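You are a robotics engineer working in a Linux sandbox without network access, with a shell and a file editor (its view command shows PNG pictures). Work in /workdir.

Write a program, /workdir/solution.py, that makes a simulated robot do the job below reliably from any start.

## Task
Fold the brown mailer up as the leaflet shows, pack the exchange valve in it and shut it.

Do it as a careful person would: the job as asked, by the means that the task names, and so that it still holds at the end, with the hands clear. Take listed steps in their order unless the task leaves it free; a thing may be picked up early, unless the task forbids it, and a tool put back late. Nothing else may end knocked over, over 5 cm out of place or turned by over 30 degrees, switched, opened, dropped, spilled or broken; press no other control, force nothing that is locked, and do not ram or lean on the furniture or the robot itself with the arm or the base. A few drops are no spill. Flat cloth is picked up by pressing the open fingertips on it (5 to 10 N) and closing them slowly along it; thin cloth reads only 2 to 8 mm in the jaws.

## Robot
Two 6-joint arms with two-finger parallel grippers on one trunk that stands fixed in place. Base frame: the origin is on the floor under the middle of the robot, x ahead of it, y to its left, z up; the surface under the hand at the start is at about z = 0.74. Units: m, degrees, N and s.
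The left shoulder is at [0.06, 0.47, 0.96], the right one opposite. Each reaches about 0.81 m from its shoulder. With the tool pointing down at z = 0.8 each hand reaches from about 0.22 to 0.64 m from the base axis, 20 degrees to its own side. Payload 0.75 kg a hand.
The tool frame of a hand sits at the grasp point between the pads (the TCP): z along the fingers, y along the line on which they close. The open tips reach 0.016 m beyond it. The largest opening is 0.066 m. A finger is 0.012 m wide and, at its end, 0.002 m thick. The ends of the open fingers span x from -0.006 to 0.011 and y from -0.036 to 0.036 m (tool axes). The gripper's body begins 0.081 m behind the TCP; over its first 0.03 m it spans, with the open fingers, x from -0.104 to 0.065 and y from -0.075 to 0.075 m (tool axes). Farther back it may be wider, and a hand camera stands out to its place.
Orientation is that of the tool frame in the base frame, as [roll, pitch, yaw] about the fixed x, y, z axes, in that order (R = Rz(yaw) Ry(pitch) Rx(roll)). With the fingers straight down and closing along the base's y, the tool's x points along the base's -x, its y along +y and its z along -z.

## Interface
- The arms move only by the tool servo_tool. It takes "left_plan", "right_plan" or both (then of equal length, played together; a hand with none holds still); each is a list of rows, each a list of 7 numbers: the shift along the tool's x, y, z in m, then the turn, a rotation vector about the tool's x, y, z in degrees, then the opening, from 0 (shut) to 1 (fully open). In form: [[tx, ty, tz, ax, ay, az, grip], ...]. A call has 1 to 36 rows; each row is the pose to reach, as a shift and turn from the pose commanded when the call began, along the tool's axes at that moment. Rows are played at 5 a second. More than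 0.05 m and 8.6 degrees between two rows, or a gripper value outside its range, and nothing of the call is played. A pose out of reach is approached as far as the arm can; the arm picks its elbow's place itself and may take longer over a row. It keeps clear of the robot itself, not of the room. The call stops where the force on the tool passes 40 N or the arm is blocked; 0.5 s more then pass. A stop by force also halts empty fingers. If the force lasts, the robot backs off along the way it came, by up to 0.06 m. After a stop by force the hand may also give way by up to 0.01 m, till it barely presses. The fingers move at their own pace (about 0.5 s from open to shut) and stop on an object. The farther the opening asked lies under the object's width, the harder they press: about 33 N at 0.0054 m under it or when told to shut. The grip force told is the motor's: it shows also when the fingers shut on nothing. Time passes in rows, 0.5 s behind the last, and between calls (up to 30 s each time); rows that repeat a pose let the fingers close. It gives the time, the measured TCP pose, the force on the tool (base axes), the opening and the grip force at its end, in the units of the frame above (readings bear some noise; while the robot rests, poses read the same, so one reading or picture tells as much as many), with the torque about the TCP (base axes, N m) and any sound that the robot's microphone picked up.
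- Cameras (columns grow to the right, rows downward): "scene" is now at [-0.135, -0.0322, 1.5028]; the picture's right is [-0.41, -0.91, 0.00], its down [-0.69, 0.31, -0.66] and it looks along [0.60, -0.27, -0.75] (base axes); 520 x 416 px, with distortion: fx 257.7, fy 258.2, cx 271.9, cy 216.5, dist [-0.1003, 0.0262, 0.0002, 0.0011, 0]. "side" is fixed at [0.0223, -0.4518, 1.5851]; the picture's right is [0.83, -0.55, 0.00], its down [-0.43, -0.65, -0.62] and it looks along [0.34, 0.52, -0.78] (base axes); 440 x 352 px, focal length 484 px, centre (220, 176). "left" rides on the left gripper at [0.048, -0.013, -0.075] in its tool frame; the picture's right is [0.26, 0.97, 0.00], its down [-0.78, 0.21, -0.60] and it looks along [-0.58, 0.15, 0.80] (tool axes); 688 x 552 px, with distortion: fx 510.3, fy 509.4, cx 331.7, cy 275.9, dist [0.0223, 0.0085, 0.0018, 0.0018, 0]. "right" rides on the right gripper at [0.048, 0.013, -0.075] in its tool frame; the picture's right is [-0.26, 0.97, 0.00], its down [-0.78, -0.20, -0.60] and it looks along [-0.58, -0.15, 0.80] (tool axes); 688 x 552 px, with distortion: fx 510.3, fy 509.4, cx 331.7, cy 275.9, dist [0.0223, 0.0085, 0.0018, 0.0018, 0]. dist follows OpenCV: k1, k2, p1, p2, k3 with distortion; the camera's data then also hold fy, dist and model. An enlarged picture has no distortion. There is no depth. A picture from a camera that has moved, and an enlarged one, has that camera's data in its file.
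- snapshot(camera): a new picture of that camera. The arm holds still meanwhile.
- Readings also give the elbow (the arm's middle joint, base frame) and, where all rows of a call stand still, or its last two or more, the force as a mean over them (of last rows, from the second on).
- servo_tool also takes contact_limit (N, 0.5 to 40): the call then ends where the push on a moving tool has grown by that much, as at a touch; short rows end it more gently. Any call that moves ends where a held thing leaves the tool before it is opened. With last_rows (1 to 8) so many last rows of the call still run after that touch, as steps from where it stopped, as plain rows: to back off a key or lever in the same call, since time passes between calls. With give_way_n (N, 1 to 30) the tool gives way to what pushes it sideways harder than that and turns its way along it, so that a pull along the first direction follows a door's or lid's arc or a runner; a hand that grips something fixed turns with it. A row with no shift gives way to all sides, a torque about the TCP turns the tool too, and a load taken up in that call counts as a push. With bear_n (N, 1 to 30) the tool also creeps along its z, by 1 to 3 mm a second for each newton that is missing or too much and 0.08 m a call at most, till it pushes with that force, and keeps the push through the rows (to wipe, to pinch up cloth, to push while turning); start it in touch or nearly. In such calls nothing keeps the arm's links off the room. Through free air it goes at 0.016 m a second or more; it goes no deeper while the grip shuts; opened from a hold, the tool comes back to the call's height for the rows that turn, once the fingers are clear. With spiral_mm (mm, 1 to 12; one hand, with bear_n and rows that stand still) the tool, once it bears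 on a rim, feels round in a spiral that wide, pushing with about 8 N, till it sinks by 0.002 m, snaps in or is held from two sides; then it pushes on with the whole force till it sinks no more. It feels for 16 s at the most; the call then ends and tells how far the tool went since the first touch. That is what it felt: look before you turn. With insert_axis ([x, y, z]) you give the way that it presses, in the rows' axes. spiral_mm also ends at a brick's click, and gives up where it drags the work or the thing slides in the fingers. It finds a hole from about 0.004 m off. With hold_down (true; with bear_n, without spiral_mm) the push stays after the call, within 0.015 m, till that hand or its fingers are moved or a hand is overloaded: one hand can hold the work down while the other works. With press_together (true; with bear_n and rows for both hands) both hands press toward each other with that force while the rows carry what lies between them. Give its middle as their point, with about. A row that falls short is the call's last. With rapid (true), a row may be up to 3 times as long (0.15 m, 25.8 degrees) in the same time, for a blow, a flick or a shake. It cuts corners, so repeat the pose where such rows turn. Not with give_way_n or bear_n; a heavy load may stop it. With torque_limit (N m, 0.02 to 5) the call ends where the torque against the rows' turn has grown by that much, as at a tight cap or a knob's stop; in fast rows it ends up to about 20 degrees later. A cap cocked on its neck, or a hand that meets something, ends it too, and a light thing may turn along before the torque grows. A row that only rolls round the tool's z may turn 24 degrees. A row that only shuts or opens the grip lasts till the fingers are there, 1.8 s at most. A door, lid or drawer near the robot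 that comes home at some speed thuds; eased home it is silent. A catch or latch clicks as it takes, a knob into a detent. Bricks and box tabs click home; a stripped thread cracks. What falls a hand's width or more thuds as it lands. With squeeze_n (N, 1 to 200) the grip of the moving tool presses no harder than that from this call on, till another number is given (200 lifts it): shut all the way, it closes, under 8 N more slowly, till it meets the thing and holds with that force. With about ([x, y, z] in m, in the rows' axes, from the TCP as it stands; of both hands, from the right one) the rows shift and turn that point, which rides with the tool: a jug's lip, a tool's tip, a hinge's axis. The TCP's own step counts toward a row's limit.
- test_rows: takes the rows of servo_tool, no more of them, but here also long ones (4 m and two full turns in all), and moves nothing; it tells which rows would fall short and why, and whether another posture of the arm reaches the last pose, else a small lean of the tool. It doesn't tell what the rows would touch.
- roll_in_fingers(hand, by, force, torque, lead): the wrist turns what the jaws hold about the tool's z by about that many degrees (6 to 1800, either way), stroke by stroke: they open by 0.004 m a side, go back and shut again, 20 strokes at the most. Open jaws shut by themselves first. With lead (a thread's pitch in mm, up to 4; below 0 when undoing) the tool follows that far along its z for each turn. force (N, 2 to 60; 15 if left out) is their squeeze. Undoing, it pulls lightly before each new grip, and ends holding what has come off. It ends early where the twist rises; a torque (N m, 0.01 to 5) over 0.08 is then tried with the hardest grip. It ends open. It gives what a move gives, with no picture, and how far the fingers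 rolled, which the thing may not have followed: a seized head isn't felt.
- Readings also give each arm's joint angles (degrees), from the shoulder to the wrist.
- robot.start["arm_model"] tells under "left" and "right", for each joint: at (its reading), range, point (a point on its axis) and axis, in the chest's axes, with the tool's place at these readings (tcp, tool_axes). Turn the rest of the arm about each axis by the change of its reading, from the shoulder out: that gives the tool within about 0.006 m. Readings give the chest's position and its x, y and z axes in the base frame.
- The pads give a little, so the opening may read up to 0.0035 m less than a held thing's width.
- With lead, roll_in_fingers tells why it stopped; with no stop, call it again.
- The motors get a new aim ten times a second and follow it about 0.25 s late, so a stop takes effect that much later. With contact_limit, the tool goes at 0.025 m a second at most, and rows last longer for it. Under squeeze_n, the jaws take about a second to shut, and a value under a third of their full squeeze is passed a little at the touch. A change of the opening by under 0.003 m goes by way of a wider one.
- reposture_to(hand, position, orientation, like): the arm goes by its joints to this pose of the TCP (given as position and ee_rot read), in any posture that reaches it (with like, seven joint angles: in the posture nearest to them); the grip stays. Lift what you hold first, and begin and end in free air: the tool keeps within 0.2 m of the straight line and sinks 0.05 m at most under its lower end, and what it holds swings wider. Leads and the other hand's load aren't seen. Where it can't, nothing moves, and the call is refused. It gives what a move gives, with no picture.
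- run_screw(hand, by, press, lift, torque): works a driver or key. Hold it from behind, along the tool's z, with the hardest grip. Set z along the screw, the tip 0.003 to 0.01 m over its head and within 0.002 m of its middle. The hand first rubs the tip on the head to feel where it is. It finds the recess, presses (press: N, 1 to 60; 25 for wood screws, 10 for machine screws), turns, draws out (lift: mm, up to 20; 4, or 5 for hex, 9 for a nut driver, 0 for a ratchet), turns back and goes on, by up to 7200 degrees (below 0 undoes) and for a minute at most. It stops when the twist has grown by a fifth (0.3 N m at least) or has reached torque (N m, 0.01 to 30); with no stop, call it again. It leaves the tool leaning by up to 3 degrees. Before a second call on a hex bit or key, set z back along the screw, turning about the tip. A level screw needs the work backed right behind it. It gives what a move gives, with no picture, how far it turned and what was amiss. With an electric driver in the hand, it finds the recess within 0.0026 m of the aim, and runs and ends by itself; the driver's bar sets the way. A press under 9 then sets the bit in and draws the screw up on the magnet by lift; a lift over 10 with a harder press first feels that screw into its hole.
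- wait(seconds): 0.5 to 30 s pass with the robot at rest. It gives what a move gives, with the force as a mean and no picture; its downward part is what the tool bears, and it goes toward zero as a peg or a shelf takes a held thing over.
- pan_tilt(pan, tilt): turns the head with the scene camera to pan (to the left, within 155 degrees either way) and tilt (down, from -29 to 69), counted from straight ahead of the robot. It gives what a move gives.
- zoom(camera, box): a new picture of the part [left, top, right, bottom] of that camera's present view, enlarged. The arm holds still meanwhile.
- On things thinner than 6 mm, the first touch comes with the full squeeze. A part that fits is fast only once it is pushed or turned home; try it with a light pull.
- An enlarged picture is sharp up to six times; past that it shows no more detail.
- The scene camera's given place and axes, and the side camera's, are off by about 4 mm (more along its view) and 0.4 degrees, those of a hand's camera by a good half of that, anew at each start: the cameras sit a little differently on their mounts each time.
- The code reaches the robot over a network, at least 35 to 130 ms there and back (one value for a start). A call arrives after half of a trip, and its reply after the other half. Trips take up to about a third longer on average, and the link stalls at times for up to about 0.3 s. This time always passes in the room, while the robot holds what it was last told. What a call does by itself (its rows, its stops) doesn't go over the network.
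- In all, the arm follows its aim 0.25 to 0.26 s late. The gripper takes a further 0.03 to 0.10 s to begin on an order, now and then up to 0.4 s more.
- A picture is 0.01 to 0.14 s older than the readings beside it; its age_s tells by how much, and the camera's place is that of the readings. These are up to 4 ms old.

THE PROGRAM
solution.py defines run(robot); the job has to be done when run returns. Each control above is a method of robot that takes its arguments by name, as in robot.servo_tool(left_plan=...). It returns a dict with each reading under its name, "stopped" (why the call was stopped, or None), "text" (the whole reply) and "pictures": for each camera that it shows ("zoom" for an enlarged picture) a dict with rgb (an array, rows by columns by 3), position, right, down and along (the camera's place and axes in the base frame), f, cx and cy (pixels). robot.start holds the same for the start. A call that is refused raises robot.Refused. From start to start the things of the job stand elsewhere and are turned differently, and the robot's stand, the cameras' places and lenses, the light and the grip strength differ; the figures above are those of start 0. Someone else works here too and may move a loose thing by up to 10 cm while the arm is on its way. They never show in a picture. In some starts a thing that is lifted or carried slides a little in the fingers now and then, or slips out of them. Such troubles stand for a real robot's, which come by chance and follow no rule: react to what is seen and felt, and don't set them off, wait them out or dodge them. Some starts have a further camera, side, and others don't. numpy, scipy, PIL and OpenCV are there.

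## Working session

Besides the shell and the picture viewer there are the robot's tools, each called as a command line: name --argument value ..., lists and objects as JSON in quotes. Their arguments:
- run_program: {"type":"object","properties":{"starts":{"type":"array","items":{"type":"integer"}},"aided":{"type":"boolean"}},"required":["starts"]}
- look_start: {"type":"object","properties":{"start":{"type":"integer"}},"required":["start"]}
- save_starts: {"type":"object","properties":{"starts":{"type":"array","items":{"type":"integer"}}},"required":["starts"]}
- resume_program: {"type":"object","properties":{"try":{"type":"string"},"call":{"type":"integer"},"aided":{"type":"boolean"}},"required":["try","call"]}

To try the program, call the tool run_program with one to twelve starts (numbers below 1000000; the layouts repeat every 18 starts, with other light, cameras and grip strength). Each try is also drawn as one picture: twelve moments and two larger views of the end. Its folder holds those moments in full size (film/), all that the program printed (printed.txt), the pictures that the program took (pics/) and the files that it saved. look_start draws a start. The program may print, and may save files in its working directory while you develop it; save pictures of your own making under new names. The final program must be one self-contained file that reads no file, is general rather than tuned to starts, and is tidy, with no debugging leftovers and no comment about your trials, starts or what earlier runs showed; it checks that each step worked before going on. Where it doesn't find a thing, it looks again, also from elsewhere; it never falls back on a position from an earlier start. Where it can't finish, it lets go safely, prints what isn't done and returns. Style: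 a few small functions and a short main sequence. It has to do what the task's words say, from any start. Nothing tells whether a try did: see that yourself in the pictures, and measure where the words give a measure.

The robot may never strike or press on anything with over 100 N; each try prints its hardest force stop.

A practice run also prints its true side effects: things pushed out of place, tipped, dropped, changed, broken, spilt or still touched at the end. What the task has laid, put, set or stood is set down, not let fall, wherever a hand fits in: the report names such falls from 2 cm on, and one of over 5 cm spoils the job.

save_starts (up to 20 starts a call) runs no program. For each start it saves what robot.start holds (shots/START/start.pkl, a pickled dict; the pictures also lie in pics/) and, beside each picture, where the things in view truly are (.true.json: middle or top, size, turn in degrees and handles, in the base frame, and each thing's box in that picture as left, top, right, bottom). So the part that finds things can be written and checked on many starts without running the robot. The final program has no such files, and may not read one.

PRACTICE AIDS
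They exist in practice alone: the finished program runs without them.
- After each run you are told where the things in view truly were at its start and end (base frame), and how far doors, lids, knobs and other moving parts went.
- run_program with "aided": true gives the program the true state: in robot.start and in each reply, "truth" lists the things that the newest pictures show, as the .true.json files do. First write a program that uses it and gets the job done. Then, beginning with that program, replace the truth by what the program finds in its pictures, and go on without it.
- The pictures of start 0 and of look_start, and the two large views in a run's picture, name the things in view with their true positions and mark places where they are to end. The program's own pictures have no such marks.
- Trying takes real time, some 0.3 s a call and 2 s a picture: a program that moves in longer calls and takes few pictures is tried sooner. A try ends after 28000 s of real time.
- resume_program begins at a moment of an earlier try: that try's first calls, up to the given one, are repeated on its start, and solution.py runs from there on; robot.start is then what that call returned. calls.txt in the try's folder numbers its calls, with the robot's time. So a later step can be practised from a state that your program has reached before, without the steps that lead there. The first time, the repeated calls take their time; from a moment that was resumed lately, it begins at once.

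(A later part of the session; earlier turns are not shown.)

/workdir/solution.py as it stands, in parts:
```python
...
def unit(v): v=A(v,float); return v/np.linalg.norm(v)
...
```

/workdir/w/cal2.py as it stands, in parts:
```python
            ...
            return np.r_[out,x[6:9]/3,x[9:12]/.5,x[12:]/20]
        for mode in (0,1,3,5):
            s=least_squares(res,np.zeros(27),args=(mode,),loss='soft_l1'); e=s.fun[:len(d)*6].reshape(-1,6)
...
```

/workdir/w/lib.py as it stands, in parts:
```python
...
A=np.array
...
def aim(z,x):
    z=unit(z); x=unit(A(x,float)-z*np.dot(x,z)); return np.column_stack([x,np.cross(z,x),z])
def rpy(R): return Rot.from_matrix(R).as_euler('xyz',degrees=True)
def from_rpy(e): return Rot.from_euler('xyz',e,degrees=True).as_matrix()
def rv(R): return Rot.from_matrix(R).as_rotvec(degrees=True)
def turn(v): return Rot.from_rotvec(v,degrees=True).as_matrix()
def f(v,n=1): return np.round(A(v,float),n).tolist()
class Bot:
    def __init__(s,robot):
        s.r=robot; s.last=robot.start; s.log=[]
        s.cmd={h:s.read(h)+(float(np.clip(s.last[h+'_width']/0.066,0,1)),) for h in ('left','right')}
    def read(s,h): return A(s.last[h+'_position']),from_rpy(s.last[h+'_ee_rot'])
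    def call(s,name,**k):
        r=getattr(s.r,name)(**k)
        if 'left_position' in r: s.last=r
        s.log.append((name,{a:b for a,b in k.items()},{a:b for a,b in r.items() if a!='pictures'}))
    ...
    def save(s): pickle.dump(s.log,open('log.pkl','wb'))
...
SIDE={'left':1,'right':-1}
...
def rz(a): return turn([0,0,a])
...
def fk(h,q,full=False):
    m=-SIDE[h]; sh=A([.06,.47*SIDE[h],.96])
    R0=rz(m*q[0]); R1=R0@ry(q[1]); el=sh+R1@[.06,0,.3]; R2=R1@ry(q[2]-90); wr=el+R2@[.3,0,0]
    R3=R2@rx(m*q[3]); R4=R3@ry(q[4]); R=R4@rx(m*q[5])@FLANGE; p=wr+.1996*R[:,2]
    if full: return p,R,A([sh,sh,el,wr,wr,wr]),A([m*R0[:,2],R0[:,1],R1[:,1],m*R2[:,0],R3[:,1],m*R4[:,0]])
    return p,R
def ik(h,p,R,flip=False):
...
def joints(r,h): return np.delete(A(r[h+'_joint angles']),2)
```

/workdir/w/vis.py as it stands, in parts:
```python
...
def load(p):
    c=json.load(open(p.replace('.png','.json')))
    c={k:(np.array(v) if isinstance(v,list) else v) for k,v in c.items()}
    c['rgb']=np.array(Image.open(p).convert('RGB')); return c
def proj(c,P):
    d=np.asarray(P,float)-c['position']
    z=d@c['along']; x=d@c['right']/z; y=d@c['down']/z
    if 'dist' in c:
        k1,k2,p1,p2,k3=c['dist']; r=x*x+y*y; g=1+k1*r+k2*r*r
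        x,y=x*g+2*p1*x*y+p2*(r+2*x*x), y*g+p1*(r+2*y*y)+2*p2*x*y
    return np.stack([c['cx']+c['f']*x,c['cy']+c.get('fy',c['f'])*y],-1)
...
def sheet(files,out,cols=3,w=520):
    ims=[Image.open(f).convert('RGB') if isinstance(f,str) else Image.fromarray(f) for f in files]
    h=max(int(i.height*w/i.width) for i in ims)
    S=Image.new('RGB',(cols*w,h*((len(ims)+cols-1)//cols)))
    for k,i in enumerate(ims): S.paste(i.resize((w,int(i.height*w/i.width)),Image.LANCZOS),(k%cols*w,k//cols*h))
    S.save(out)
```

run_program --starts '[4,11]'

```text
start 4: the program ran to its end; ended at 367 s after 254 calls; force stops 0; side effects: none; picture: runs/007_start4/film.png
truly, at the start (base frame, m): brown mailer middle [0.32, 0.021, 0.741], turned -83.0 degrees; exchange valve middle [0.491, -0.175, 0.763], turned 6.0 degrees; brown mailer inside top [0.324, 0.021, 0.743], turned -83.0 degrees; brown mailer right wall top middle [0.339, -0.138, 0.741], turned to 0.0 degrees (shut 90.0, open 0.0); brown mailer right inner wall middle [0.342, -0.17, 0.741], turned to 0.0 degrees (shut 90.0, open 0.0); brown mailer right outer wall middle [0.335, -0.106, 0.741], turned to -0.0 degrees (shut 90.0, open 0.0); brown mailer right front ear middle [0.248, -0.109, 0.741], turned to -0.0 degrees (shut 90.0, open 0.0); brown mailer left outer wall middle [0.306, 0.148, 0.741], turned to -0.0 degrees (shut 90.0, open 0.0); brown mailer left back ear middle [0.393, 0.151, 0.741], turned to 0.0 degrees (shut 90.0, open 0.0); brown mailer left wall top middle [0.302, 0.18, 0.741], turned to 0.0 degrees (shut 90.0, open 0.0); brown mailer right back ear middle [0.42, -0.09, 0.741], turned to 0.0 degrees (shut 90.0, open 0.0); brown mailer left inner wall middle [0.299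, 0.211, 0.741], turned to 0.0 degrees (shut 90.0, open 0.0); brown mailer left front ear middle [0.221, 0.131, 0.741], turned to -0.0 degrees (shut 90.0, open 0.0); brown mailer back wall middle [0.408, 0.031, 0.741], turned to -0.0 degrees (shut 90.0, open 0.0); brown mailer front wall middle [0.233, 0.011, 0.741], turned to 0.0 degrees (shut 90.0, open 0.0); brown mailer left lid wing middle [0.483, 0.148, 0.741], turned to 0.0 degrees (shut 90.0, open 0.0)
truly, at the end (base frame, m): brown mailer middle [0.32, 0.021, 0.741], turned -83.0 degrees; exchange valve middle [0.491, -0.175, 0.763], turned 6.0 degrees; brown mailer inside top [0.324, 0.021, 0.743], turned -83.0 degrees; brown mailer right wall top middle [0.339, -0.138, 0.741], turned to 0.0 degrees (shut 90.0, open 0.0); brown mailer right inner wall middle [0.342, -0.17, 0.741], turned to 0.0 degrees (shut 90.0, open 0.0); brown mailer right outer wall middle [0.335, -0.106, 0.741], turned to -0.0 degrees (shut 90.0, open 0.0); brown mailer right front ear middle [0.248, -0.109, 0.741], turned to -0.0 degrees (shut 90.0, open 0.0); brown mailer right back ear middle [0.42, -0.09, 0.741], turned to 0.0 degrees (shut 90.0, open 0.0); brown mailer front wall middle [0.233, 0.011, 0.741], turned to 0.0 degrees (shut 90.0, open 0.0); brown mailer left inner wall middle [0.299, 0.211, 0.741], turned to 0.0 degrees (shut 90.0, open 0.0); brown mailer back wall middle [0.408, 0.031, 0.741], turned to -0.0 degrees (shut 90.0, open 0.0); brown mailer right lid wing middle [0.507, -0.067, 0.741], turned to 0.0 degrees (shut 90.0, open 0.0); brown mailer left wall top middle [0.302, 0.18, 0.741], turned to 0.0 degrees (shut 90.0, open 0.0); brown mailer left outer wall middle [0.306, 0.148, 0.741], turned to -0.0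 degrees (shut 90.0, open 0.0); brown mailer left front ear middle [0.221, 0.131, 0.741], turned to -0.0 degrees (shut 90.0, open 0.0); brown mailer lid middle [0.494, 0.041, 0.741], turned to -0.0 degrees (shut 90.0, open 0.0)
truly, parts that move: brown mailer right wall top turns from 90 (shut) to 0 (open) degrees: 0 at the start, 0 to 0 on the way, 0 at the end; brown mailer right inner wall turns from 90 (shut) to 0 (open) degrees: 0 at the start, 0 to 0 on the way, 0 at the end; brown mailer right outer wall turns from 90 (shut) to 0 (open) degrees: -0 at the start, -0 to -0 on the way, -0 at the end; brown mailer right front ear turns from 90 (shut) to 0 (open) degrees: -0 at the start, -0 to -0 on the way, -0 at the end; brown mailer left outer wall turns from 90 (shut) to 0 (open) degrees: -0 at the start, -0 to -0 on the way, -0 at the end; brown mailer left back ear turns from 90 (shut) to 0 (open) degrees: 0 at the start, 0 to 0 on the way, 0 at the end; brown mailer left wall top turns from 90 (shut) to 0 (open) degrees: 0 at the start, 0 to 0 on the way, 0 at the end; brown mailer right back ear turns from 90 (shut) to 0 (open) degrees: 0 at the start, 0 to 0 on the way, 0 at the end

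start 11: the program ran to its end; ended at 363 s after 254 calls; force stops 0; side effects: none; picture: runs/007_start11/film.png
truly, at the start (base frame, m): brown mailer middle [0.262, 0.213, 0.741], turned -87.0 degrees; exchange valve middle [0.441, -0.13, 0.763], turned -17.0 degrees; brown mailer inside top [0.266, 0.214, 0.743], turned -87.0 degrees; brown mailer right inner wall middle [0.272, 0.022, 0.741], turned to 0.0 degrees (shut 90.0, open 0.0); brown mailer right wall top middle [0.27, 0.054, 0.741], turned to 0.0 degrees (shut 90.0, open 0.0); brown mailer right outer wall middle [0.268, 0.086, 0.741], turned to -0.0 degrees (shut 90.0, open 0.0); brown mailer right back ear middle [0.355, 0.097, 0.741], turned to 0.0 degrees (shut 90.0, open 0.0); brown mailer right front ear middle [0.182, 0.088, 0.741], turned to -0.0 degrees (shut 90.0, open 0.0); brown mailer right lid wing middle [0.443, 0.114, 0.741], turned to 0.0 degrees (shut 90.0, open 0.0); brown mailer back wall middle [0.35, 0.218, 0.741], turned to -0.0 degrees (shut 90.0, open 0.0); brown mailer front wall middle [0.174, 0.209, 0.741], turned to 0.0 degrees (shut 90.0, open 0.0); brown mailer left lid wing middle [0.432, 0.331, 0.741], turned to 0.0 degrees (shut 90.0, open 0.0); brown mailer left back ear middle [0.343, 0.339, 0.741], turned to 0.0 degrees (shut 90.0, open 0.0); brown mailer lid middle [0.436, 0.222, 0.741], turned to -0.0 degrees (shut 90.0, open 0.0); brown mailer left wall top middle [0.254, 0.373, 0.741], turned to 0.0 degrees (shut 90.0, open 0.0); brown mailer left outer wall middle [0.256, 0.341, 0.741], turned to -0.0 degrees (shut 90.0, open 0.0)
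truly, at the end (base frame, m): brown mailer middle [0.262, 0.213, 0.741], turned -87.0 degrees; exchange valve middle [0.441, -0.13, 0.763], turned -17.0 degrees; brown mailer inside top [0.266, 0.214, 0.743], turned -87.0 degrees; brown mailer left inner wall middle [0.252, 0.405, 0.741], turned to 0.0 degrees (shut 90.0, open 0.0); brown mailer left wall top middle [0.254, 0.373, 0.741], turned to 0.0 degrees (shut 90.0, open 0.0); brown mailer left outer wall middle [0.256, 0.341, 0.741], turned to -0.0 degrees (shut 90.0, open 0.0); brown mailer left back ear middle [0.343, 0.339, 0.741], turned to 0.0 degrees (shut 90.0, open 0.0); brown mailer left front ear middle [0.169, 0.33, 0.741], turned to -0.0 degrees (shut 90.0, open 0.0); brown mailer right inner wall middle [0.272, 0.022, 0.741], turned to 0.0 degrees (shut 90.0, open 0.0); brown mailer left lid wing middle [0.432, 0.331, 0.741], turned to 0.0 degrees (shut 90.0, open 0.0); brown mailer back wall middle [0.35, 0.218, 0.741], turned to -0.0 degrees (shut 90.0, open 0.0); brown mailer right wall top middle [0.27, 0.054, 0.741], turned to 0.0 degrees (shut 90.0, open 0.0); brown mailer front wall middle [0.174, 0.209, 0.741], turned to 0.0 degrees (shut 90.0, open 0.0); brown mailer right outer wall middle [0.268, 0.086, 0.741], turned to -0.0 degrees (shut 90.0, open 0.0); brown mailer right back ear middle [0.355, 0.097, 0.741], turned to 0.0 degrees (shut 90.0, open 0.0); brown mailer lid middle [0.436, 0.222, 0.741], turned to -0.0 degrees (shut 90.0, open 0.0)
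truly, parts that move: brown mailer right inner wall turns from 90 (shut) to 0 (open) degrees: 0 at the start, 0 to 0 on the way, 0 at the end; brown mailer right wall top turns from 90 (shut) to 0 (open) degrees: 0 at the start, 0 to 0 on the way, 0 at the end; brown mailer right outer wall turns from 90 (shut) to 0 (open) degrees: -0 at the start, -0 to -0 on the way, -0 at the end; brown mailer right back ear turns from 90 (shut) to 0 (open) degrees: 0 at the start, 0 to 0 on the way, 0 at the end; brown mailer right front ear turns from 90 (shut) to 0 (open) degrees: -0 at the start, -0 to -0 on the way, -0 at the end; brown mailer right lid wing turns from 90 (shut) to 0 (open) degrees: 0 at the start, 0 to 0 on the way, 0 at the end; brown mailer back wall turns from 90 (shut) to 0 (open) degrees: -0 at the start, -0 to -0 on the way, -0 at the end; brown mailer front wall turns from 90 (shut) to 0 (open) degrees: 0 at the start, 0 to 0 on the way, 0 at the end
```

```bash
cd /workdir; cat > w/fr.py <<'E'
from fit import *
np.set_printoptions(linewidth=200,suppress=True,precision=2)
def grav(h,q):
    p,R,pts,ax=fk(h,q,True)
    ms=[(1,0.8,(pts[1]+pts[2])/2),(2,0.7,(pts[2]+pts[3])/2),(5,0.85,pts[3]+0.075*R[:,2]-.01*R[:,0])]
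    return np.array([sum(ax[j]@np.cross(c-pts[j],[0,0,-9.81*m]) for k,m,c in ms if k>=j) for j in range(6)])
if __name__=='__main__':
  im=np.full((4*260,6*260,3),255,np.uint8); row=0
  for run in sys.argv[1:]:
    log=pickle.load(open(run+'/log.pkl','rb'))
    for h in SIDE:
        rec=[]; prev=None
        for n,k,r in log:
            q=joints(r,h)
            if n=='servo_tool':
                qc=ik(h,*k['cmd'][h][:2])
                if prev is not None: rec.append((qc,q,prev,grav(h,q)))
            prev=q
        qc,q,pv,g=map(A,zip(*rec)); e=q-qc; d=q-pv
        for j in range(6):
            ok=(abs(d[:,j])>.4)&(abs(e[:,j])<4); s=np.sign(d[ok,j]); X=np.c_[np.ones(ok.sum()),g[ok,j],s,s*abs(g[ok,j])]
            c=np.linalg.lstsq(X,e[ok,j],rcond=1e-3)[0]; print(run[-7:],h,j,ok.sum(),'c,g,s,s|g|',c,'rms',np.std(X@c-e[ok,j]).round(2),'g',g[:,j].min().round(1),g[:,j].max().round(1))
            o=(j*260+130,row*260+130); cv2.line(im,(o[0]-120,o[1]),(o[0]+120,o[1]),(0,0,0)); cv2.line(im,(o[0],o[1]-120),(o[0],o[1]+120),(0,0,0))
            for a,b_ in zip(d[:,j],e[:,j]): cv2.circle(im,(int(o[0]+np.clip(a*25,-125,125)),int(o[1]-np.clip(b_*60,-125,125))),2,(200,0,0),-1)
        row+=1
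  Image.fromarray(im).save('a.png')
E
cd w; python3 fr.py ../runs/007_start4 ../runs/007_start11
```

```text
_start4 left 0 162 c,g,s,s|g| [ 0.    0.   -0.19  0.  ] rms 0.15 g 0.0 0.0
_start4 left 1 108 c,g,s,s|g| [-0.09  0.19 -0.1  -0.09] rms 0.19 g 1.1 7.8
_start4 left 2 125 c,g,s,s|g| [-0.04  0.15 -0.57  0.04] rms 0.23 g 2.2 3.5
_start4 left 3 160 c,g,s,s|g| [ 0.01  0.75 -0.08 -0.32] rms 0.28 g -0.3 0.1
_start4 left 4 156 c,g,s,s|g| [ 0.03  0.54 -0.11 -0.07] rms 0.2 g -0.3 0.3
_start4 left 5 148 c,g,s,s|g| [-0.07  0.39 -0.31  3.48] rms 0.36 g -0.0 0.1
_start4 right 0 132 c,g,s,s|g| [ 0.01  0.   -0.31  0.  ] rms 0.13 g 0.0 0.0
_start4 right 1 121 c,g,s,s|g| [ 0.05  0.17 -0.18 -0.08] rms 0.15 g 1.6 8.3
_start4 right 2 130 c,g,s,s|g| [ 0.08  0.11 -0.24 -0.06] rms 0.21 g 2.1 3.6
_start4 right 3 161 c,g,s,s|g| [-0.03  0.89 -0.09 -0.2 ] rms 0.21 g -0.4 0.2
_start4 right 4 168 c,g,s,s|g| [ 0.03  0.45 -0.07 -0.24] rms 0.19 g -0.4 0.3
_start4 right 5 159 c,g,s,s|g| [-0.01  1.13 -0.22  1.76] rms 0.31 g -0.1 0.1
start11 left 0 149 c,g,s,s|g| [-0.    0.   -0.25  0.  ] rms 0.11 g 0.0 0.0
start11 left 1 108 c,g,s,s|g| [ 0.15  0.15 -0.19 -0.08] rms 0.13 g 1.2 7.8
start11 left 2 125 c,g,s,s|g| [-0.17  0.19 -0.43 -0.  ] rms 0.17 g 2.1 3.5
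start11 left 3 161 c,g,s,s|g| [-0.01  0.84 -0.1  -0.2 ] rms 0.24 g -0.3 0.1
start11 left 4 156 c,g,s,s|g| [ 0.04  0.41 -0.11 -0.05] rms 0.19 g -0.3 0.3
start11 left 5 141 c,g,s,s|g| [-0.07  0.79 -0.34  2.8 ] rms 0.3 g -0.0 0.1
start11 right 0 138 c,g,s,s|g| [-0.01  0.   -0.24  0.  ] rms 0.12 g 0.0 0.0
start11 right 1 124 c,g,s,s|g| [ 0.1   0.16 -0.11 -0.09] rms 0.12 g 1.6 8.3
start11 right 2 134 c,g,s,s|g| [-0.03  0.14 -0.38 -0.  ] rms 0.16 g 2.1 3.6
start11 right 3 168 c,g,s,s|g| [-0.07  0.74 -0.09 -0.28] rms 0.19 g -0.4 0.2
start11 right 4 172 c,g,s,s|g| [ 0.1   0.57 -0.14  0.07] rms 0.17 g -0.4 0.3
start11 right 5 148 c,g,s,s|g| [ 0.01  0.26 -0.2  -1.26] rms 0.28 g -0.1 0.1
```

View /workdir/w/a.png

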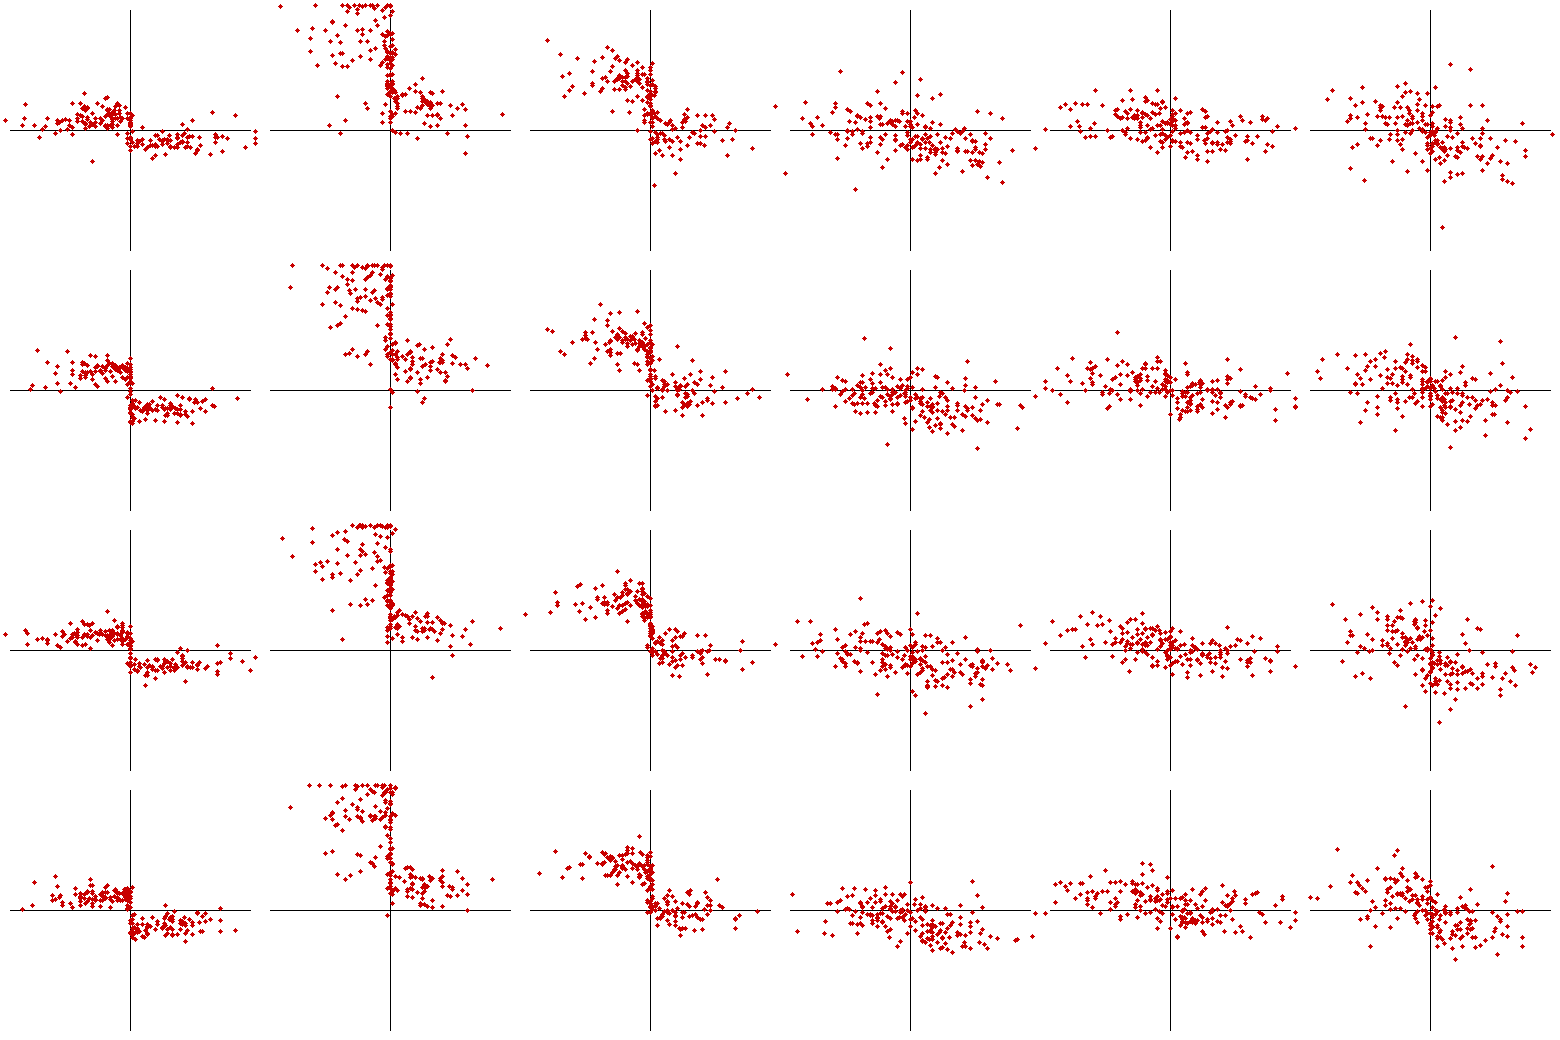

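```bash
cd /workdir/w; cat > fr2.py <<'E'
from fr import *
for run in sys.argv[1:]:
    log=pickle.load(open(run+'/log.pkl','rb'))
    for h in SIDE:
        rec=[]; prev=None; i=0; W=[]
        for n,k,r in log:
            p=A(r[h+'_position']); R=from_rpy(r[h+'_ee_rot']); q=ik(h,p,R)
            if n=='reposture_to': i=0
            if n=='servo_tool':
                qc=ik(h,*k['cmd'][h][:2]); i+=1
                rec.append((qc,q,prev,grav(h,q),p+.016*R[:,2],i))
            if n=='wait': W.append(q-prev)
            prev=q
        qc,q,pv,g,P,I=map(A,zip(*rec))
        def pred(x):
            c=qc+x[:6]*g; w=x[6:12]+x[12:18]*abs(g); return np.clip(pv,c-w,c+w)
        x0=np.r_[0,.17,.15,.8,.5,.5, .25,.15,.42,.12,.12,.25, 0,.085,0,0,0,0]
        x=least_squares(lambda x:np.r_[(pred(x)-q).ravel(),(x-x0)*.5],x0,loss='soft_l1',f_scale=.2).x
        for xx in (x0,x):
            E=A([(lambda a:a[0]+.016*a[1][:,2])(fk(h,a)) for a in pred(xx)])-P
            E=E*1000; print(h,'cart',np.median(abs(E),0)*1.48,'early',np.median(abs(E[I<=3]),0)*1.48,'late',np.median(abs(E[I>10]),0)*1.48,'diff',np.median(abs(np.diff(E,axis=0)),0)*1.48)
        print(x, 'wait',np.std(W,0))
    print(np.c_[I,(pred(x)-q),E][:20])
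E
python3 fr2.py ../runs/007_start4
```

```text
left cart [1.05 0.8  0.91] early [0.83 0.86 1.06] late [0.87 0.76 0.99] diff [1.4  1.29 1.33]
left cart [0.89 0.77 0.91] early [0.9  0.71 0.97] late [0.92 0.63 1.04] diff [1.08 1.06 1.09]
[ 0.    0.16  0.18  0.55  0.58  0.46  0.2   0.12  0.54  0.15  0.1   0.26  0.    0.09 -0.03  0.13  0.11 -0.29] wait [0.03 0.07 0.09 0.11 0.09 0.12]
right cart [0.87 0.91 0.79] early [1.   1.06 0.67] late [1.04 0.88 0.89] diff [1.37 1.13 1.07]
right cart [0.74 0.66 0.63] early [0.85 0.59 0.58] late [0.63 0.78 0.74] diff [1.07 0.87 0.92]
[ 0.    0.17  0.17  0.79  0.38  0.6   0.32  0.2   0.19  0.08  0.09  0.2  -0.    0.07  0.08  0.25  0.17 -0.13] wait [0.04 0.05 0.11 0.14 0.1  0.11]
[[ 1.    0.01  0.03 -0.14 -0.09 -0.02  0.18  0.6  -0.15  0.03]
 [ 2.    0.01  0.22 -0.03  0.01  0.15  0.07 -0.71  0.3  -1.  ]
 [ 3.   -0.04  0.08 -0.15 -0.12  0.01  0.12  0.56 -0.52 -0.28]
 [ 4.    0.03  0.15 -0.17 -0.12  0.11 -0.01  0.1   0.06 -0.4 ]
 [ 5.    0.09 -0.24 -0.22 -0.2   0.38  0.5   0.18  0.49  2.38]
 [ 6.   -0.07 -0.05 -0.2  -0.08  0.12 -0.16  0.98 -0.51  0.97]
 [ 7.   -0.01  0.07 -0.09 -0.04  0.14  0.32 -0.03 -0.04  0.08]
 [ 8.   -0.02  0.05 -0.15  0.11  0.14 -0.19  0.66  0.22  0.65]
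 [ 9.   -0.03 -0.09 -0.06 -0.15  0.13  0.27 -0.06 -0.42  0.7 ]
 [10.   -0.07 -0.14  0.25  0.14  0.   -0.14 -0.86 -0.11  0.33]
 [11.   -0.08 -0.04 -0.08 -0.06  0.04 -0.26  0.53 -0.58  0.47]
 [12.    0.1   0.15 -0.21 -0.11 -0.01  0.21  0.58  0.31 -0.47]
 [13.    0.01  0.33 -0.25 -0.09  0.16 -0.17  0.3  -0.01 -1.06]
 [14.   -0.08  0.13 -0.12 -0.12 -0.05  0.32  0.6  -0.83 -0.75]
 [ 1.   -0.05  0.12 -0.14  0.09  0.04 -0.27  0.64  0.22 -0.24]
 [ 2.   -0.13 -0.04  0.03 -0.41  0.21  0.25  0.09 -1.21 -0.24]
 [ 3.    0.09 -0.16  0.08  0.33 -0.22 -0.31  0.04  0.64  1.49]
 [ 4.   -0.09 -0.01  0.08  0.06  0.27 -0.24 -0.64 -0.58 -0.38]
 [ 5.   -0.18 -0.09  0.22  0.79 -0.01 -1.04  0.87 -1.03  0.45]
 [ 6.   -0.05 -0.    0.12  0.03  0.1   0.04 -0.39 -0.72 -0.73]]
```

```bash
cd /workdir
sed -i 's/for mode in (0,1,3,5)/for mode in (4,)/' w/cal2.py; (cd w; python3 cal2.py ../runs/006_start4)
python3 - <<'E'
s=open('/workdir/w/lib.py').read()
head=s[:s.index('class Bot')]; kin=s[s.index("SIDE={"):]
new='''
SAG=A([0,.17,.15,.8,.5,.5]); SOFT=A([.17,.17,.15,.8,.5,.5]); W0=A([.25,.15,.42,.12,.12,.25]); W1=A([0,.085,0,0,0,0]); TIP=.016
def grav(h,q):
    p,R,pts,ax=fk(h,q,True)
    ms=[(1,0.8,(pts[1]+pts[2])/2),(2,0.7,(pts[2]+pts[3])/2),(5,0.85,pts[3]+0.075*R[:,2]-.01*R[:,0])]
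    return np.array([sum(ax[j]@np.cross(c-pts[j],[0,0,-9.81*m]) for k,m,c in ms if k>=j) for j in range(6)])
class Arm:
    def __init__(s,h): s.h=h; s.off=np.zeros(6); s.base=np.zeros(3); s.play=np.zeros(6); s.F=np.zeros(3)
    def pose(s,q): p,R=fk(s.h,q+s.off); return p+s.base+TIP*R[:,2],R
    def solve(s,p,R,near=None):
        qs=[ik(s.h,A(p)-s.base-TIP*R[:,2],R,fl) for fl in (False,True)]
        if qs[0] is None: raise RuntimeError('out of reach %s %s'%(s.h,f(p,3)))
        return (qs[0] if near is None else min(qs,key=lambda q:abs(q-s.off-near).sum()))-s.off
    def order(s,q,F):
        g=grav(s.h,q); p,R,pts,ax=fk(s.h,q,True); tau=np.cross(ax,p+TIP*R[:,2]-pts)@F
        return q-SAG*g+SOFT*tau+s.play*(W0+W1*abs(g-0*tau))
class Bot:
    def __init__(s,robot):
        s.r=robot; s.last=robot.start; s.log=[]; s.arm={h:Arm(h) for h in SIDE}
        for h,a in s.arm.items():
            a.cmd=s.read(h); a.g=float(np.clip(s.last[h+'_width']/0.066,0,1)); a.q=s.q(h)
    def read(s,h): return A(s.last[h+'_position']),from_rpy(s.last[h+'_ee_rot'])
    def q(s,h):
        j=joints(s.last,h); q=ik(h,*s.read(h),j[4]<0)
        return j if q is None or abs(q-j).max()>1 else (q+j)/2
    def tip(s,h): return s.arm[h].pose(s.q(h))
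    def call(s,name,**k):
        r=getattr(s.r,name)(**k)
        if 'left_position' in r: s.last=r
        if 'truth' in r: s.truth={**getattr(s,'truth',{}),**{t['name'].replace('brown mailer ',''):t for t in r['truth']}}; s.seen=[t['name'].replace('brown mailer ','') for t in r['truth']]
        s.log.append((name,{a:b for a,b in k.items()},{a:b for a,b in r.items() if a!='pictures'}))
        return r
    def save(s): pickle.dump(s.log,open('log.pkl','wb'))
    def jump(s,h,p,R):
        a=s.arm[h]; q=a.solve(p,R); a.play=np.sign(q-s.q(h)); a.F=np.zeros(3); qc=a.order(q,a.F); c=fk(h,qc)
        r=s.call('reposture_to',hand=h,position=f(c[0],5),orientation=f(rpy(c[1]),3),like=f(np.insert(qc,2,0)))
        a.cmd=c; a.q=q; return r
    def rows(s,h,way,v,w):
        a=s.arm[h]; (p,R),g,F=a.pose(a.q),a.g,a.F; out=[]
        for k in way:
            p1=A(k.get('p',p),float); R1=k.get('R',R); g1=k.get('g',g); F1=A(k.get('F',F),float)
            d=rv(R.T@R1); n=k.get('n') or max(1,int(np.ceil(max(np.linalg.norm(p1-p)/(k.get('v',v)*.2),np.linalg.norm(d)/(w*.2))-1e-6)))
            out+=[(p+(p1-p)*i/n,R@turn(d*i/n),g+(g1-g)*i/n,F+(F1-F)*i/n) for i in range(1,n+1)]
            p,R,g,F=p1,R1,g1,F1
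        return out
    def go(s,v=0.12,w=30,left=None,right=None,**k):
        ways={h:s.rows(h,x,v,w) for h,x in (('left',left),('right',right)) if x}
        n=max(map(len,ways.values()))
        for x in ways.values(): x+= [x[-1]]*(n-len(x))
        for i in range(0,n,36):
            plans={}
            for h,x in ways.items():
                a=s.arm[h]; p0,R0=a.cmd; plans[h+'_plan']=[]
                for p,R,g,F in x[i:i+36]:
                    q=a.solve(p,R,a.q); a.play=np.clip(a.play+(q-a.q)/.08,-1,1); a.q,a.g,a.F=q,g,F
                    a.cmd=fk(h,a.order(q,F))
                    plans[h+'_plan'].append(f(R0.T@(a.cmd[0]-p0),6)+f(rv(R0.T@a.cmd[1]),4)+[float(g)])
            r=s.call('servo_tool',**plans,**k)
            if r['stopped']:
                print('STOPPED',r['stopped'])
                for h in ways: a=s.arm[h]; a.F=np.zeros(3); s.jump(h,s.tip(h)[0]+[0,0,.005],s.tip(h)[1])
                break
        return r
    def show(s,h,tag=''):
        p,R=s.tip(h); c=s.arm[h].pose(s.arm[h].q)
        print(tag,h[0],'p',f(s.inbox(p)),'err',f(s.B.T@(p-c[0])*1000),'F',f(s.B.T@s.last[h+'_force']),'w',s.last[h+'_width'])
    def frame(s):
        t=s.truth['brown mailer']; s.o=A(t['centre'][:2]+[.74]); s.B=rz(t['yaw'])
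    def P(s,x,y,z): return s.o+s.B@A([x,y,z])/1000
    def inbox(s,p): return s.B.T@(p-s.o)*1000
    def R(s,z,x): return s.B@aim(z,x)
    def state(s,tag='',box=(190,160,350,288)):
        s.call('zoom',camera='scene',box=list(box)); t=s.truth['brown mailer']
        print(tag,'|',f(s.inbox(A(t['centre'])),0),t['yaw'],t['tilt'],{''.join(w[0] for w in k.split()):v['now'] for k,v in s.truth.items() if 'now' in v and abs(v['now'])>.5 and k in s.seen},'t',s.last['time_s'])
DOWN=aim([0,0,-1],[-1,0,0])
'''
open('/workdir/w/lib2.py','w').write(head+kin+new)
E
```

```text
6_start4 left 21 4 med [0.32 0.49 0.55 0.11 0.1  0.12] off [ 1.71  0.28 -0.08 -6.26 -3.85 -1.5 ] mount [-0.52  1.    1.34 -0.03  0.02 -0.03] 
         [-14.01  -5.67   2.06]
6_start4 right 22 4 med [0.32 0.22 0.24 0.09 0.08 0.08] off [ 0.3   0.24 -0.29 -0.82  0.33 -1.06] mount [-2.63  0.72  2.54 -0.06  0.01 -0.03] 
         [0.62 0.66 0.66]
```

```bash
cd /workdir; cat > w/c4.py <<'E'
def setup(robot):
    b=Bot(robot)
    b.arm['left'].off=A([1.71,0.28,-0.08,-6.26,-3.85,-1.5]); b.arm['left'].base=A([-14.01,-5.67,2.06])/1000
    b.arm['right'].off=A([0.3,0.24,-0.29,-0.82,0.33,-1.06]); b.arm['right'].base=A([.62,.66,.66])/1000
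    if robot.start['time_s']<1:
        b.jump('left',[.3,.35,1.0],DOWN); b.jump('right',[.3,-.35,1.0],DOWN)
        b.call('pan_tilt',pan=0,tilt=52)
    else:
        for h in SIDE:
            p,R=b.tip(h); b.jump(h,p,R)
    b.o=A([0.32046,0.02086,.74]); b.B=rz(-83.5)
    return b
E
cat > w/e4.py <<'E'
def run(robot):
    b=setup(robot)
    view=unit([.48,0,-.62])
    for x in (np.cross(view,[0,1,0]),-view):
        R=aim([0,1,0],x)
        b.jump('right',[.33,0.06,.90],R)
        for g in (1,0):
            b.go(right=[dict(g=g,n=4)])
            r=b.call('zoom',camera='scene',box=[235,175,345,263]); print(f(b.tip('right')[0],4),f(b.tip('right')[1],4))
    b.jump('right',b.P(260,-20,100),DOWN)
    for R in (b.R([0,0,-1],[0,-1,0]),b.R([0,0,-1],[-1,0,0]),b.R([-.5,0,-.87],[-1,0,0]),b.R([-.5,0,-.87],[0,-1,0])):
        b.go(right=[dict(p=b.P(260,-20,20),R=R)]); b.show('right')
        for F in (0,2,5,10):
            b.go(v=.03,right=[dict(p=b.P(260,-20,0),F=[0,0,-F])]); b.show('right',F)
        b.go(right=[dict(p=b.P(260,-20,20),F=[0,0,0])]); b.show('right')
    b.save()
E
cat w/lib2.py w/c4.py w/e4.py > solution.py
```

```text
(no output)
```

run_program --starts '[4]' --aided true

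```text
start 4: the program ran to its end; ended at 48 s after 38 calls; force stops 0; side effects: none; picture: runs/008_start4/film.png
truly, at the start (base frame, m): brown mailer middle [0.32, 0.021, 0.741], turned -83.0 degrees; exchange valve middle [0.491, -0.175, 0.763], turned 6.0 degrees; brown mailer inside top [0.324, 0.021, 0.743], turned -83.0 degrees; brown mailer right wall top middle [0.339, -0.138, 0.741], turned to 0.0 degrees (shut 90.0, open 0.0); brown mailer right inner wall middle [0.342, -0.17, 0.741], turned to 0.0 degrees (shut 90.0, open 0.0); brown mailer right outer wall middle [0.335, -0.106, 0.741], turned to -0.0 degrees (shut 90.0, open 0.0); brown mailer right front ear middle [0.248, -0.109, 0.741], turned to -0.0 degrees (shut 90.0, open 0.0); brown mailer left outer wall middle [0.306, 0.148, 0.741], turned to -0.0 degrees (shut 90.0, open 0.0); brown mailer left back ear middle [0.393, 0.151, 0.741], turned to 0.0 degrees (shut 90.0, open 0.0); brown mailer left wall top middle [0.302, 0.18, 0.741], turned to 0.0 degrees (shut 90.0, open 0.0); brown mailer right back ear middle [0.42, -0.09, 0.741], turned to 0.0 degrees (shut 90.0, open 0.0); brown mailer left inner wall middle [0.299, 0.211, 0.741], turned to 0.0 degrees (shut 90.0, open 0.0); brown mailer left front ear middle [0.221, 0.131, 0.741], turned to -0.0 degrees (shut 90.0, open 0.0); brown mailer back wall middle [0.408, 0.031, 0.741], turned to -0.0 degrees (shut 90.0, open 0.0); brown mailer front wall middle [0.233, 0.011, 0.741], turned to 0.0 degrees (shut 90.0, open 0.0); brown mailer left lid wing middle [0.483, 0.148, 0.741], turned to 0.0 degrees (shut 90.0, open 0.0)
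truly, at the end (base frame, m): brown mailer middle [0.32, 0.021, 0.741], turned -83.0 degrees; exchange valve middle [0.491, -0.175, 0.763], turned 6.0 degrees; brown mailer inside top [0.324, 0.021, 0.743], turned -83.0 degrees; brown mailer right inner wall middle [0.342, -0.17, 0.741], turned to 0.0 degrees (shut 90.0, open 0.0); brown mailer right wall top middle [0.339, -0.138, 0.741], turned to 0.0 degrees (shut 90.0, open 0.0); brown mailer right outer wall middle [0.335, -0.106, 0.741], turned to -0.0 degrees (shut 90.0, open 0.0); brown mailer right front ear middle [0.248, -0.109, 0.741], turned to -0.0 degrees (shut 90.0, open 0.0); brown mailer right back ear middle [0.42, -0.09, 0.741], turned to 0.0 degrees (shut 90.0, open 0.0); brown mailer right lid wing middle [0.507, -0.067, 0.741], turned to 0.0 degrees (shut 90.0, open 0.0); brown mailer front wall middle [0.233, 0.011, 0.741], turned to 0.0 degrees (shut 90.0, open 0.0); brown mailer back wall middle [0.408, 0.031, 0.741], turned to -0.0 degrees (shut 90.0, open 0.0); brown mailer left inner wall middle [0.299, 0.211, 0.741], turned to 0.0 degrees (shut 90.0, open 0.0); brown mailer left wall top middle [0.302, 0.18, 0.741], turned to 0.0 degrees (shut 90.0, open 0.0); brown mailer lid middle [0.494, 0.041, 0.741], turned to -0.0 degrees (shut 90.0, open 0.0); brown mailer left outer wall middle [0.306, 0.148, 0.741], turned to -0.0 degrees (shut 90.0, open 0.0); brown mailer left back ear middle [0.393, 0.151, 0.741], turned to 0.0 degrees (shut 90.0, open 0.0)
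truly, parts that move: brown mailer right wall top turns from 90 (shut) to 0 (open) degrees: 0 at the start, 0 to 0 on the way, 0 at the end; brown mailer right inner wall turns from 90 (shut) to 0 (open) degrees: 0 at the start, 0 to 0 on the way, 0 at the end; brown mailer right outer wall turns from 90 (shut) to 0 (open) degrees: -0 at the start, -0 to -0 on the way, -0 at the end; brown mailer right front ear turns from 90 (shut) to 0 (open) degrees: -0 at the start, -0 to -0 on the way, -0 at the end; brown mailer left outer wall turns from 90 (shut) to 0 (open) degrees: -0 at the start, -0 to -0 on the way, -0 at the end; brown mailer left back ear turns from 90 (shut) to 0 (open) degrees: 0 at the start, 0 to 0 on the way, 0 at the end; brown mailer left wall top turns from 90 (shut) to 0 (open) degrees: 0 at the start, 0 to 0 on the way, 0 at the end; brown mailer right back ear turns from 90 (shut) to 0 (open) degrees: 0 at the start, 0 to 0 on the way, 0 at the end
[0.3311, 0.0594, 0.8987] [[0.7938, 0.6082, 0.0011], [-0.0, -0.0018, 1.0], [0.6082, -0.7938, -0.0015]]
[0.3321, 0.0597, 0.8994] [[0.7946, 0.6071, 0.0054], [-0.0048, -0.0026, 1.0], [0.6071, -0.7946, 0.0009]]
[0.3288, 0.0597, 0.9016] [[-0.6152, 0.7883, -0.0059], [-0.0067, 0.0023, 1.0], [0.7883, 0.6152, 0.0038]]
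[0.3292, 0.0598, 0.9011] [[-0.618, 0.7862, -0.0031], [-0.0029, 0.0017, 1.0], [0.7862, 0.618, 0.0012]]
 r p [260.7, -20.6, 18.6] err [0.7, -0.6, -1.4] F [0.4, -0.3, 1.4] w 0.0
0 r p [261.0, -21.5, 0.4] err [1.0, -1.5, 0.4] F [0.5, -0.8, 5.5] w 0.0
2 r p [260.9, -21.3, 0.4] err [0.9, -1.3, 0.4] F [0.1, -1.5, 8.8] w 0.0
5 r p [261.0, -21.2, 0.3] err [1.0, -1.2, 0.3] F [-0.8, -2.1, 13.1] w 0.0
10 r p [261.1, -21.2, 0.2] err [1.1, -1.2, 0.2] F [0.3, -1.9, 16.7] w 0.0
 r p [262.0, -21.6, 18.0] err [2.0, -1.6, -2.0] F [0.3, 0.2, -2.1] w 0.0
 r p [261.4, -20.2, 20.7] err [1.4, -0.2, 0.7] F [-1.0, 0.6, -2.3] w 0.0
0 r p [262.0, -20.6, 0.3] err [2.0, -0.6, 0.3] F [1.7, -2.3, 7.5] w 0.0
2 r p [261.9, -20.4, 0.3] err [1.9, -0.4, 0.3] F [1.1, -1.3, 8.5] w 0.0
5 r p [262.0, -20.7, 0.2] err [2.0, -0.7, 0.2] F [1.3, -2.0, 11.1] w 0.0
10 r p [262.1, -20.6, 0.3] err [2.1, -0.6, 0.3] F [1.0, -1.7, 16.4] w 0.0
 r p [263.5, -22.6, 18.8] err [3.5, -2.6, -1.2] F [0.4, -0.3, -1.6] w 0.0
 r p [259.7, -20.9, 20.5] err [-0.3, -0.9, 0.5] F [-0.8, 0.2, 0.8] w 0.0
0 r p [259.6, -20.5, 2.0] err [-0.4, -0.5, 2.0] F [3.1, -6.1, 11.2] w 0.0
2 r p [259.7, -20.7, 1.6] err [-0.3, -0.7, 1.6] F [3.9, -7.8, 11.0] w 0.0
5 r p [259.4, -20.6, 1.8] err [-0.6, -0.6, 1.8] F [6.9, -9.5, 18.1] w 0.0
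10 r p [259.7, -20.5, 1.8] err [-0.3, -0.5, 1.8] F [5.7, -7.7, 19.6] w 0.0
 r p [261.2, -18.7, 19.0] err [1.2, 1.3, -1.0] F [-1.0, 2.1, -2.6] w 0.0
 r p [261.2, -20.9, 20.5] err [1.2, -0.9, 0.5] F [-1.9, 2.2, -1.4] w 0.0
0 r p [260.5, -19.6, 1.2] err [0.5, 0.4, 1.2] F [3.0, -4.2, 6.0] w 0.0
2 r p [260.2, -19.6, 1.3] err [0.2, 0.4, 1.3] F [5.0, -5.4, 8.8] w 0.0
5 r p [260.4, -19.8, 1.0] err [0.4, 0.2, 1.0] F [3.1, -5.0, 11.2] w 0.0
10 r p [260.5, -19.5, 1.0] err [0.5, 0.5, 1.0] F [1.7, -6.7, 14.7] w 0.0
 r p [260.6, -18.7, 19.2] err [0.6, 1.3, -0.8] F [-1.2, 2.5, -2.9] w 0.0
```

```bash
cd /workdir; cat > w/t.py <<'E'
from vis import *
import re
L=[l for l in open('../runs/008_start4/printed.txt') if l.startswith('[')]
ims=[]
for k,(p,l) in enumerate(zip(sorted(glob.glob('../runs/008_start4/pics/*zoom.png')),L)):
    tip,R=eval(l.replace('] [[','],[[')); R=np.array(R); c=load(p); s=.0004
    U,V=np.meshgrid(np.arange(.02,-.26,-s),np.arange(-.13,.11,s))
    uv=proj(c,np.array(tip)+U[...,None]*R[:,2]+V[...,None]*R[:,0 if k<2 else 1]).astype(np.float32)
    im=cv2.remap(c['rgb'],uv[...,0],uv[...,1],cv2.INTER_CUBIC); im=(255*(im/255.)**.55).astype(np.uint8)
    for u in range(0,-260,-20):
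        for v in range(-120,110,20): cv2.circle(im,(int((20-u)/.4),int((v+130)/.4)),3 if u==0 and v==0 else 1,(255,0,0) if v else (0,255,0),-1)
    ims.append(im)
sheet(ims,'a.png',2,700)
E
cd w; python3 t.py
```

```text
(no output)
```

View /workdir/w/a.png

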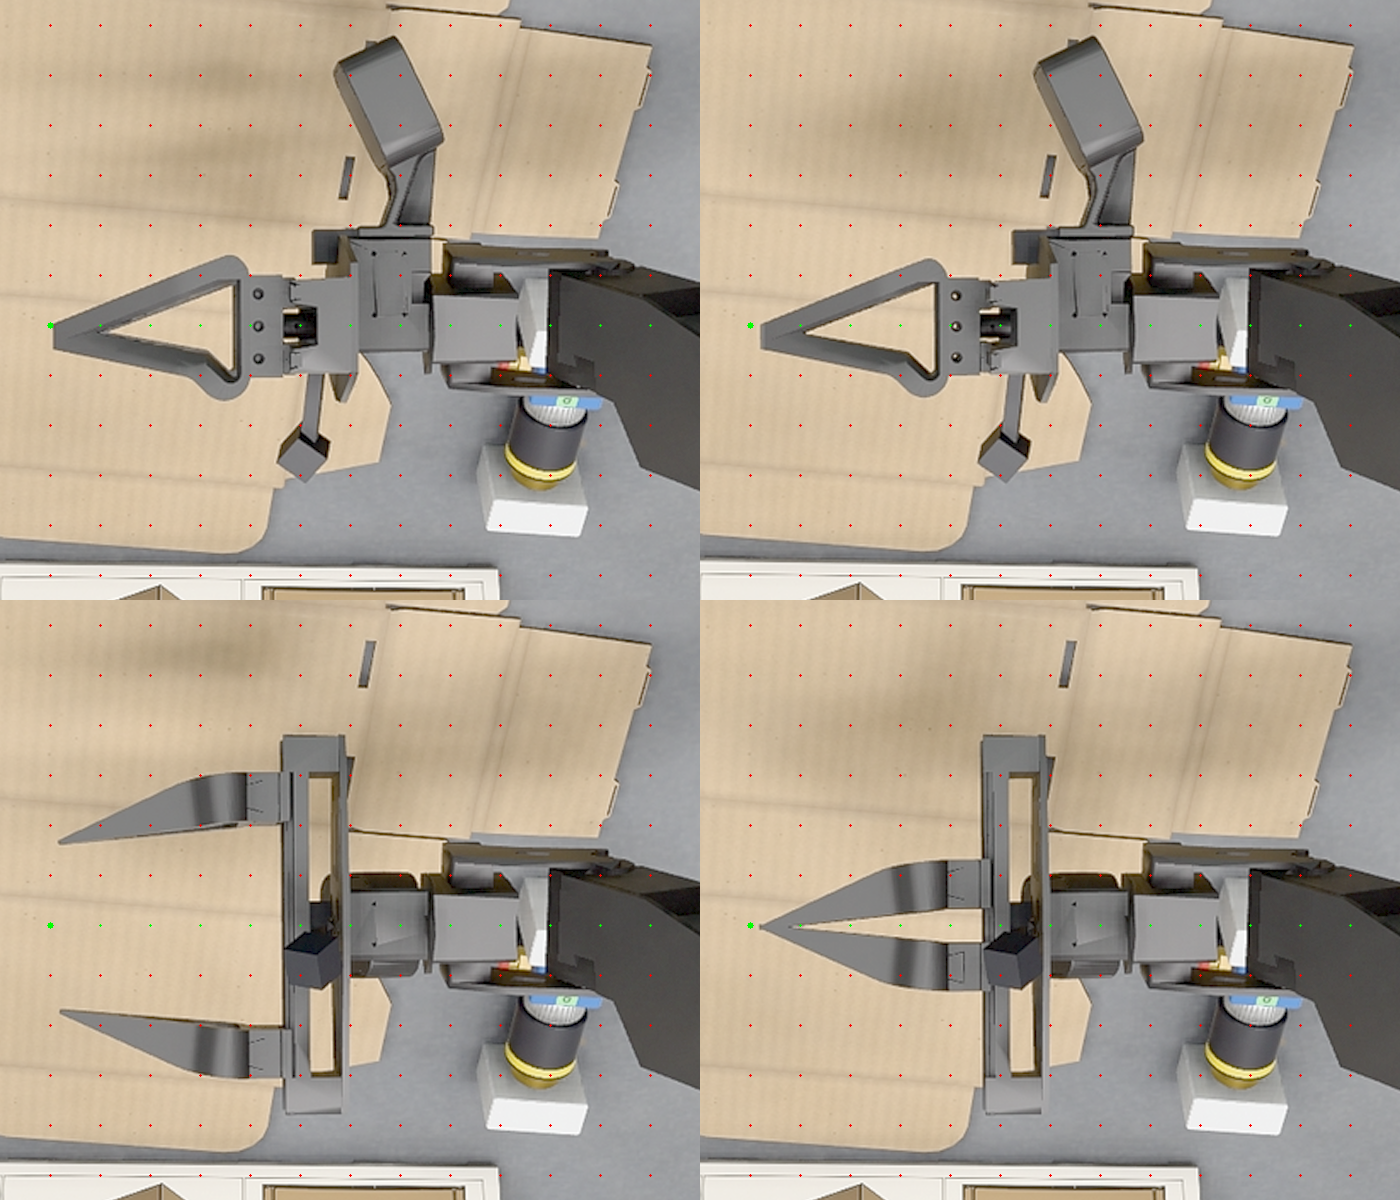

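```bash
cd /workdir
cat > w/e5.py <<'E'
def run(robot):
    b=setup(robot)
    b.state('start',(170,150,380,318))
    RL=b.R([.5,0,-.87],[0,-1,0])
    b.go(left=[dict(p=b.P(-60,0,60),R=RL,g=0)])
    b.go(v=.05,left=[dict(p=b.P(-60,0,4)),dict(F=[0,0,-8],n=3)]); b.show('left')
    t=np.radians(45); R=b.R([-np.sin(t),0,-np.cos(t)],[0,-1,0]); low=R[:,1]*np.sign(-R[2,1])*.035
    b.go(right=[dict(p=b.P(232,0,40)-low,R=R,g=1)])
    b.go(v=.05,right=[dict(p=b.P(228,0,0)-low),dict(F=[0,0,-1],n=2)]); b.show('right')
    for x in (222,219,216,213,208,200):
        b.go(v=.02,right=[dict(p=b.P(x,0,0)-low)]); b.show('right',x); b.state(x,(270,220,370,300))
    for x,z in ((199,5),(198,12),(190,30)):
        b.go(v=.02,right=[dict(p=b.P(x,0,z)-low,F=[0,0,0])]); b.show('right',x); b.state(x,(270,220,370,300))
    b.call('snapshot',camera='right')
    b.save()
E
cat w/lib2.py w/c4.py w/e5.py > solution.py
```

```text
(no output)
```

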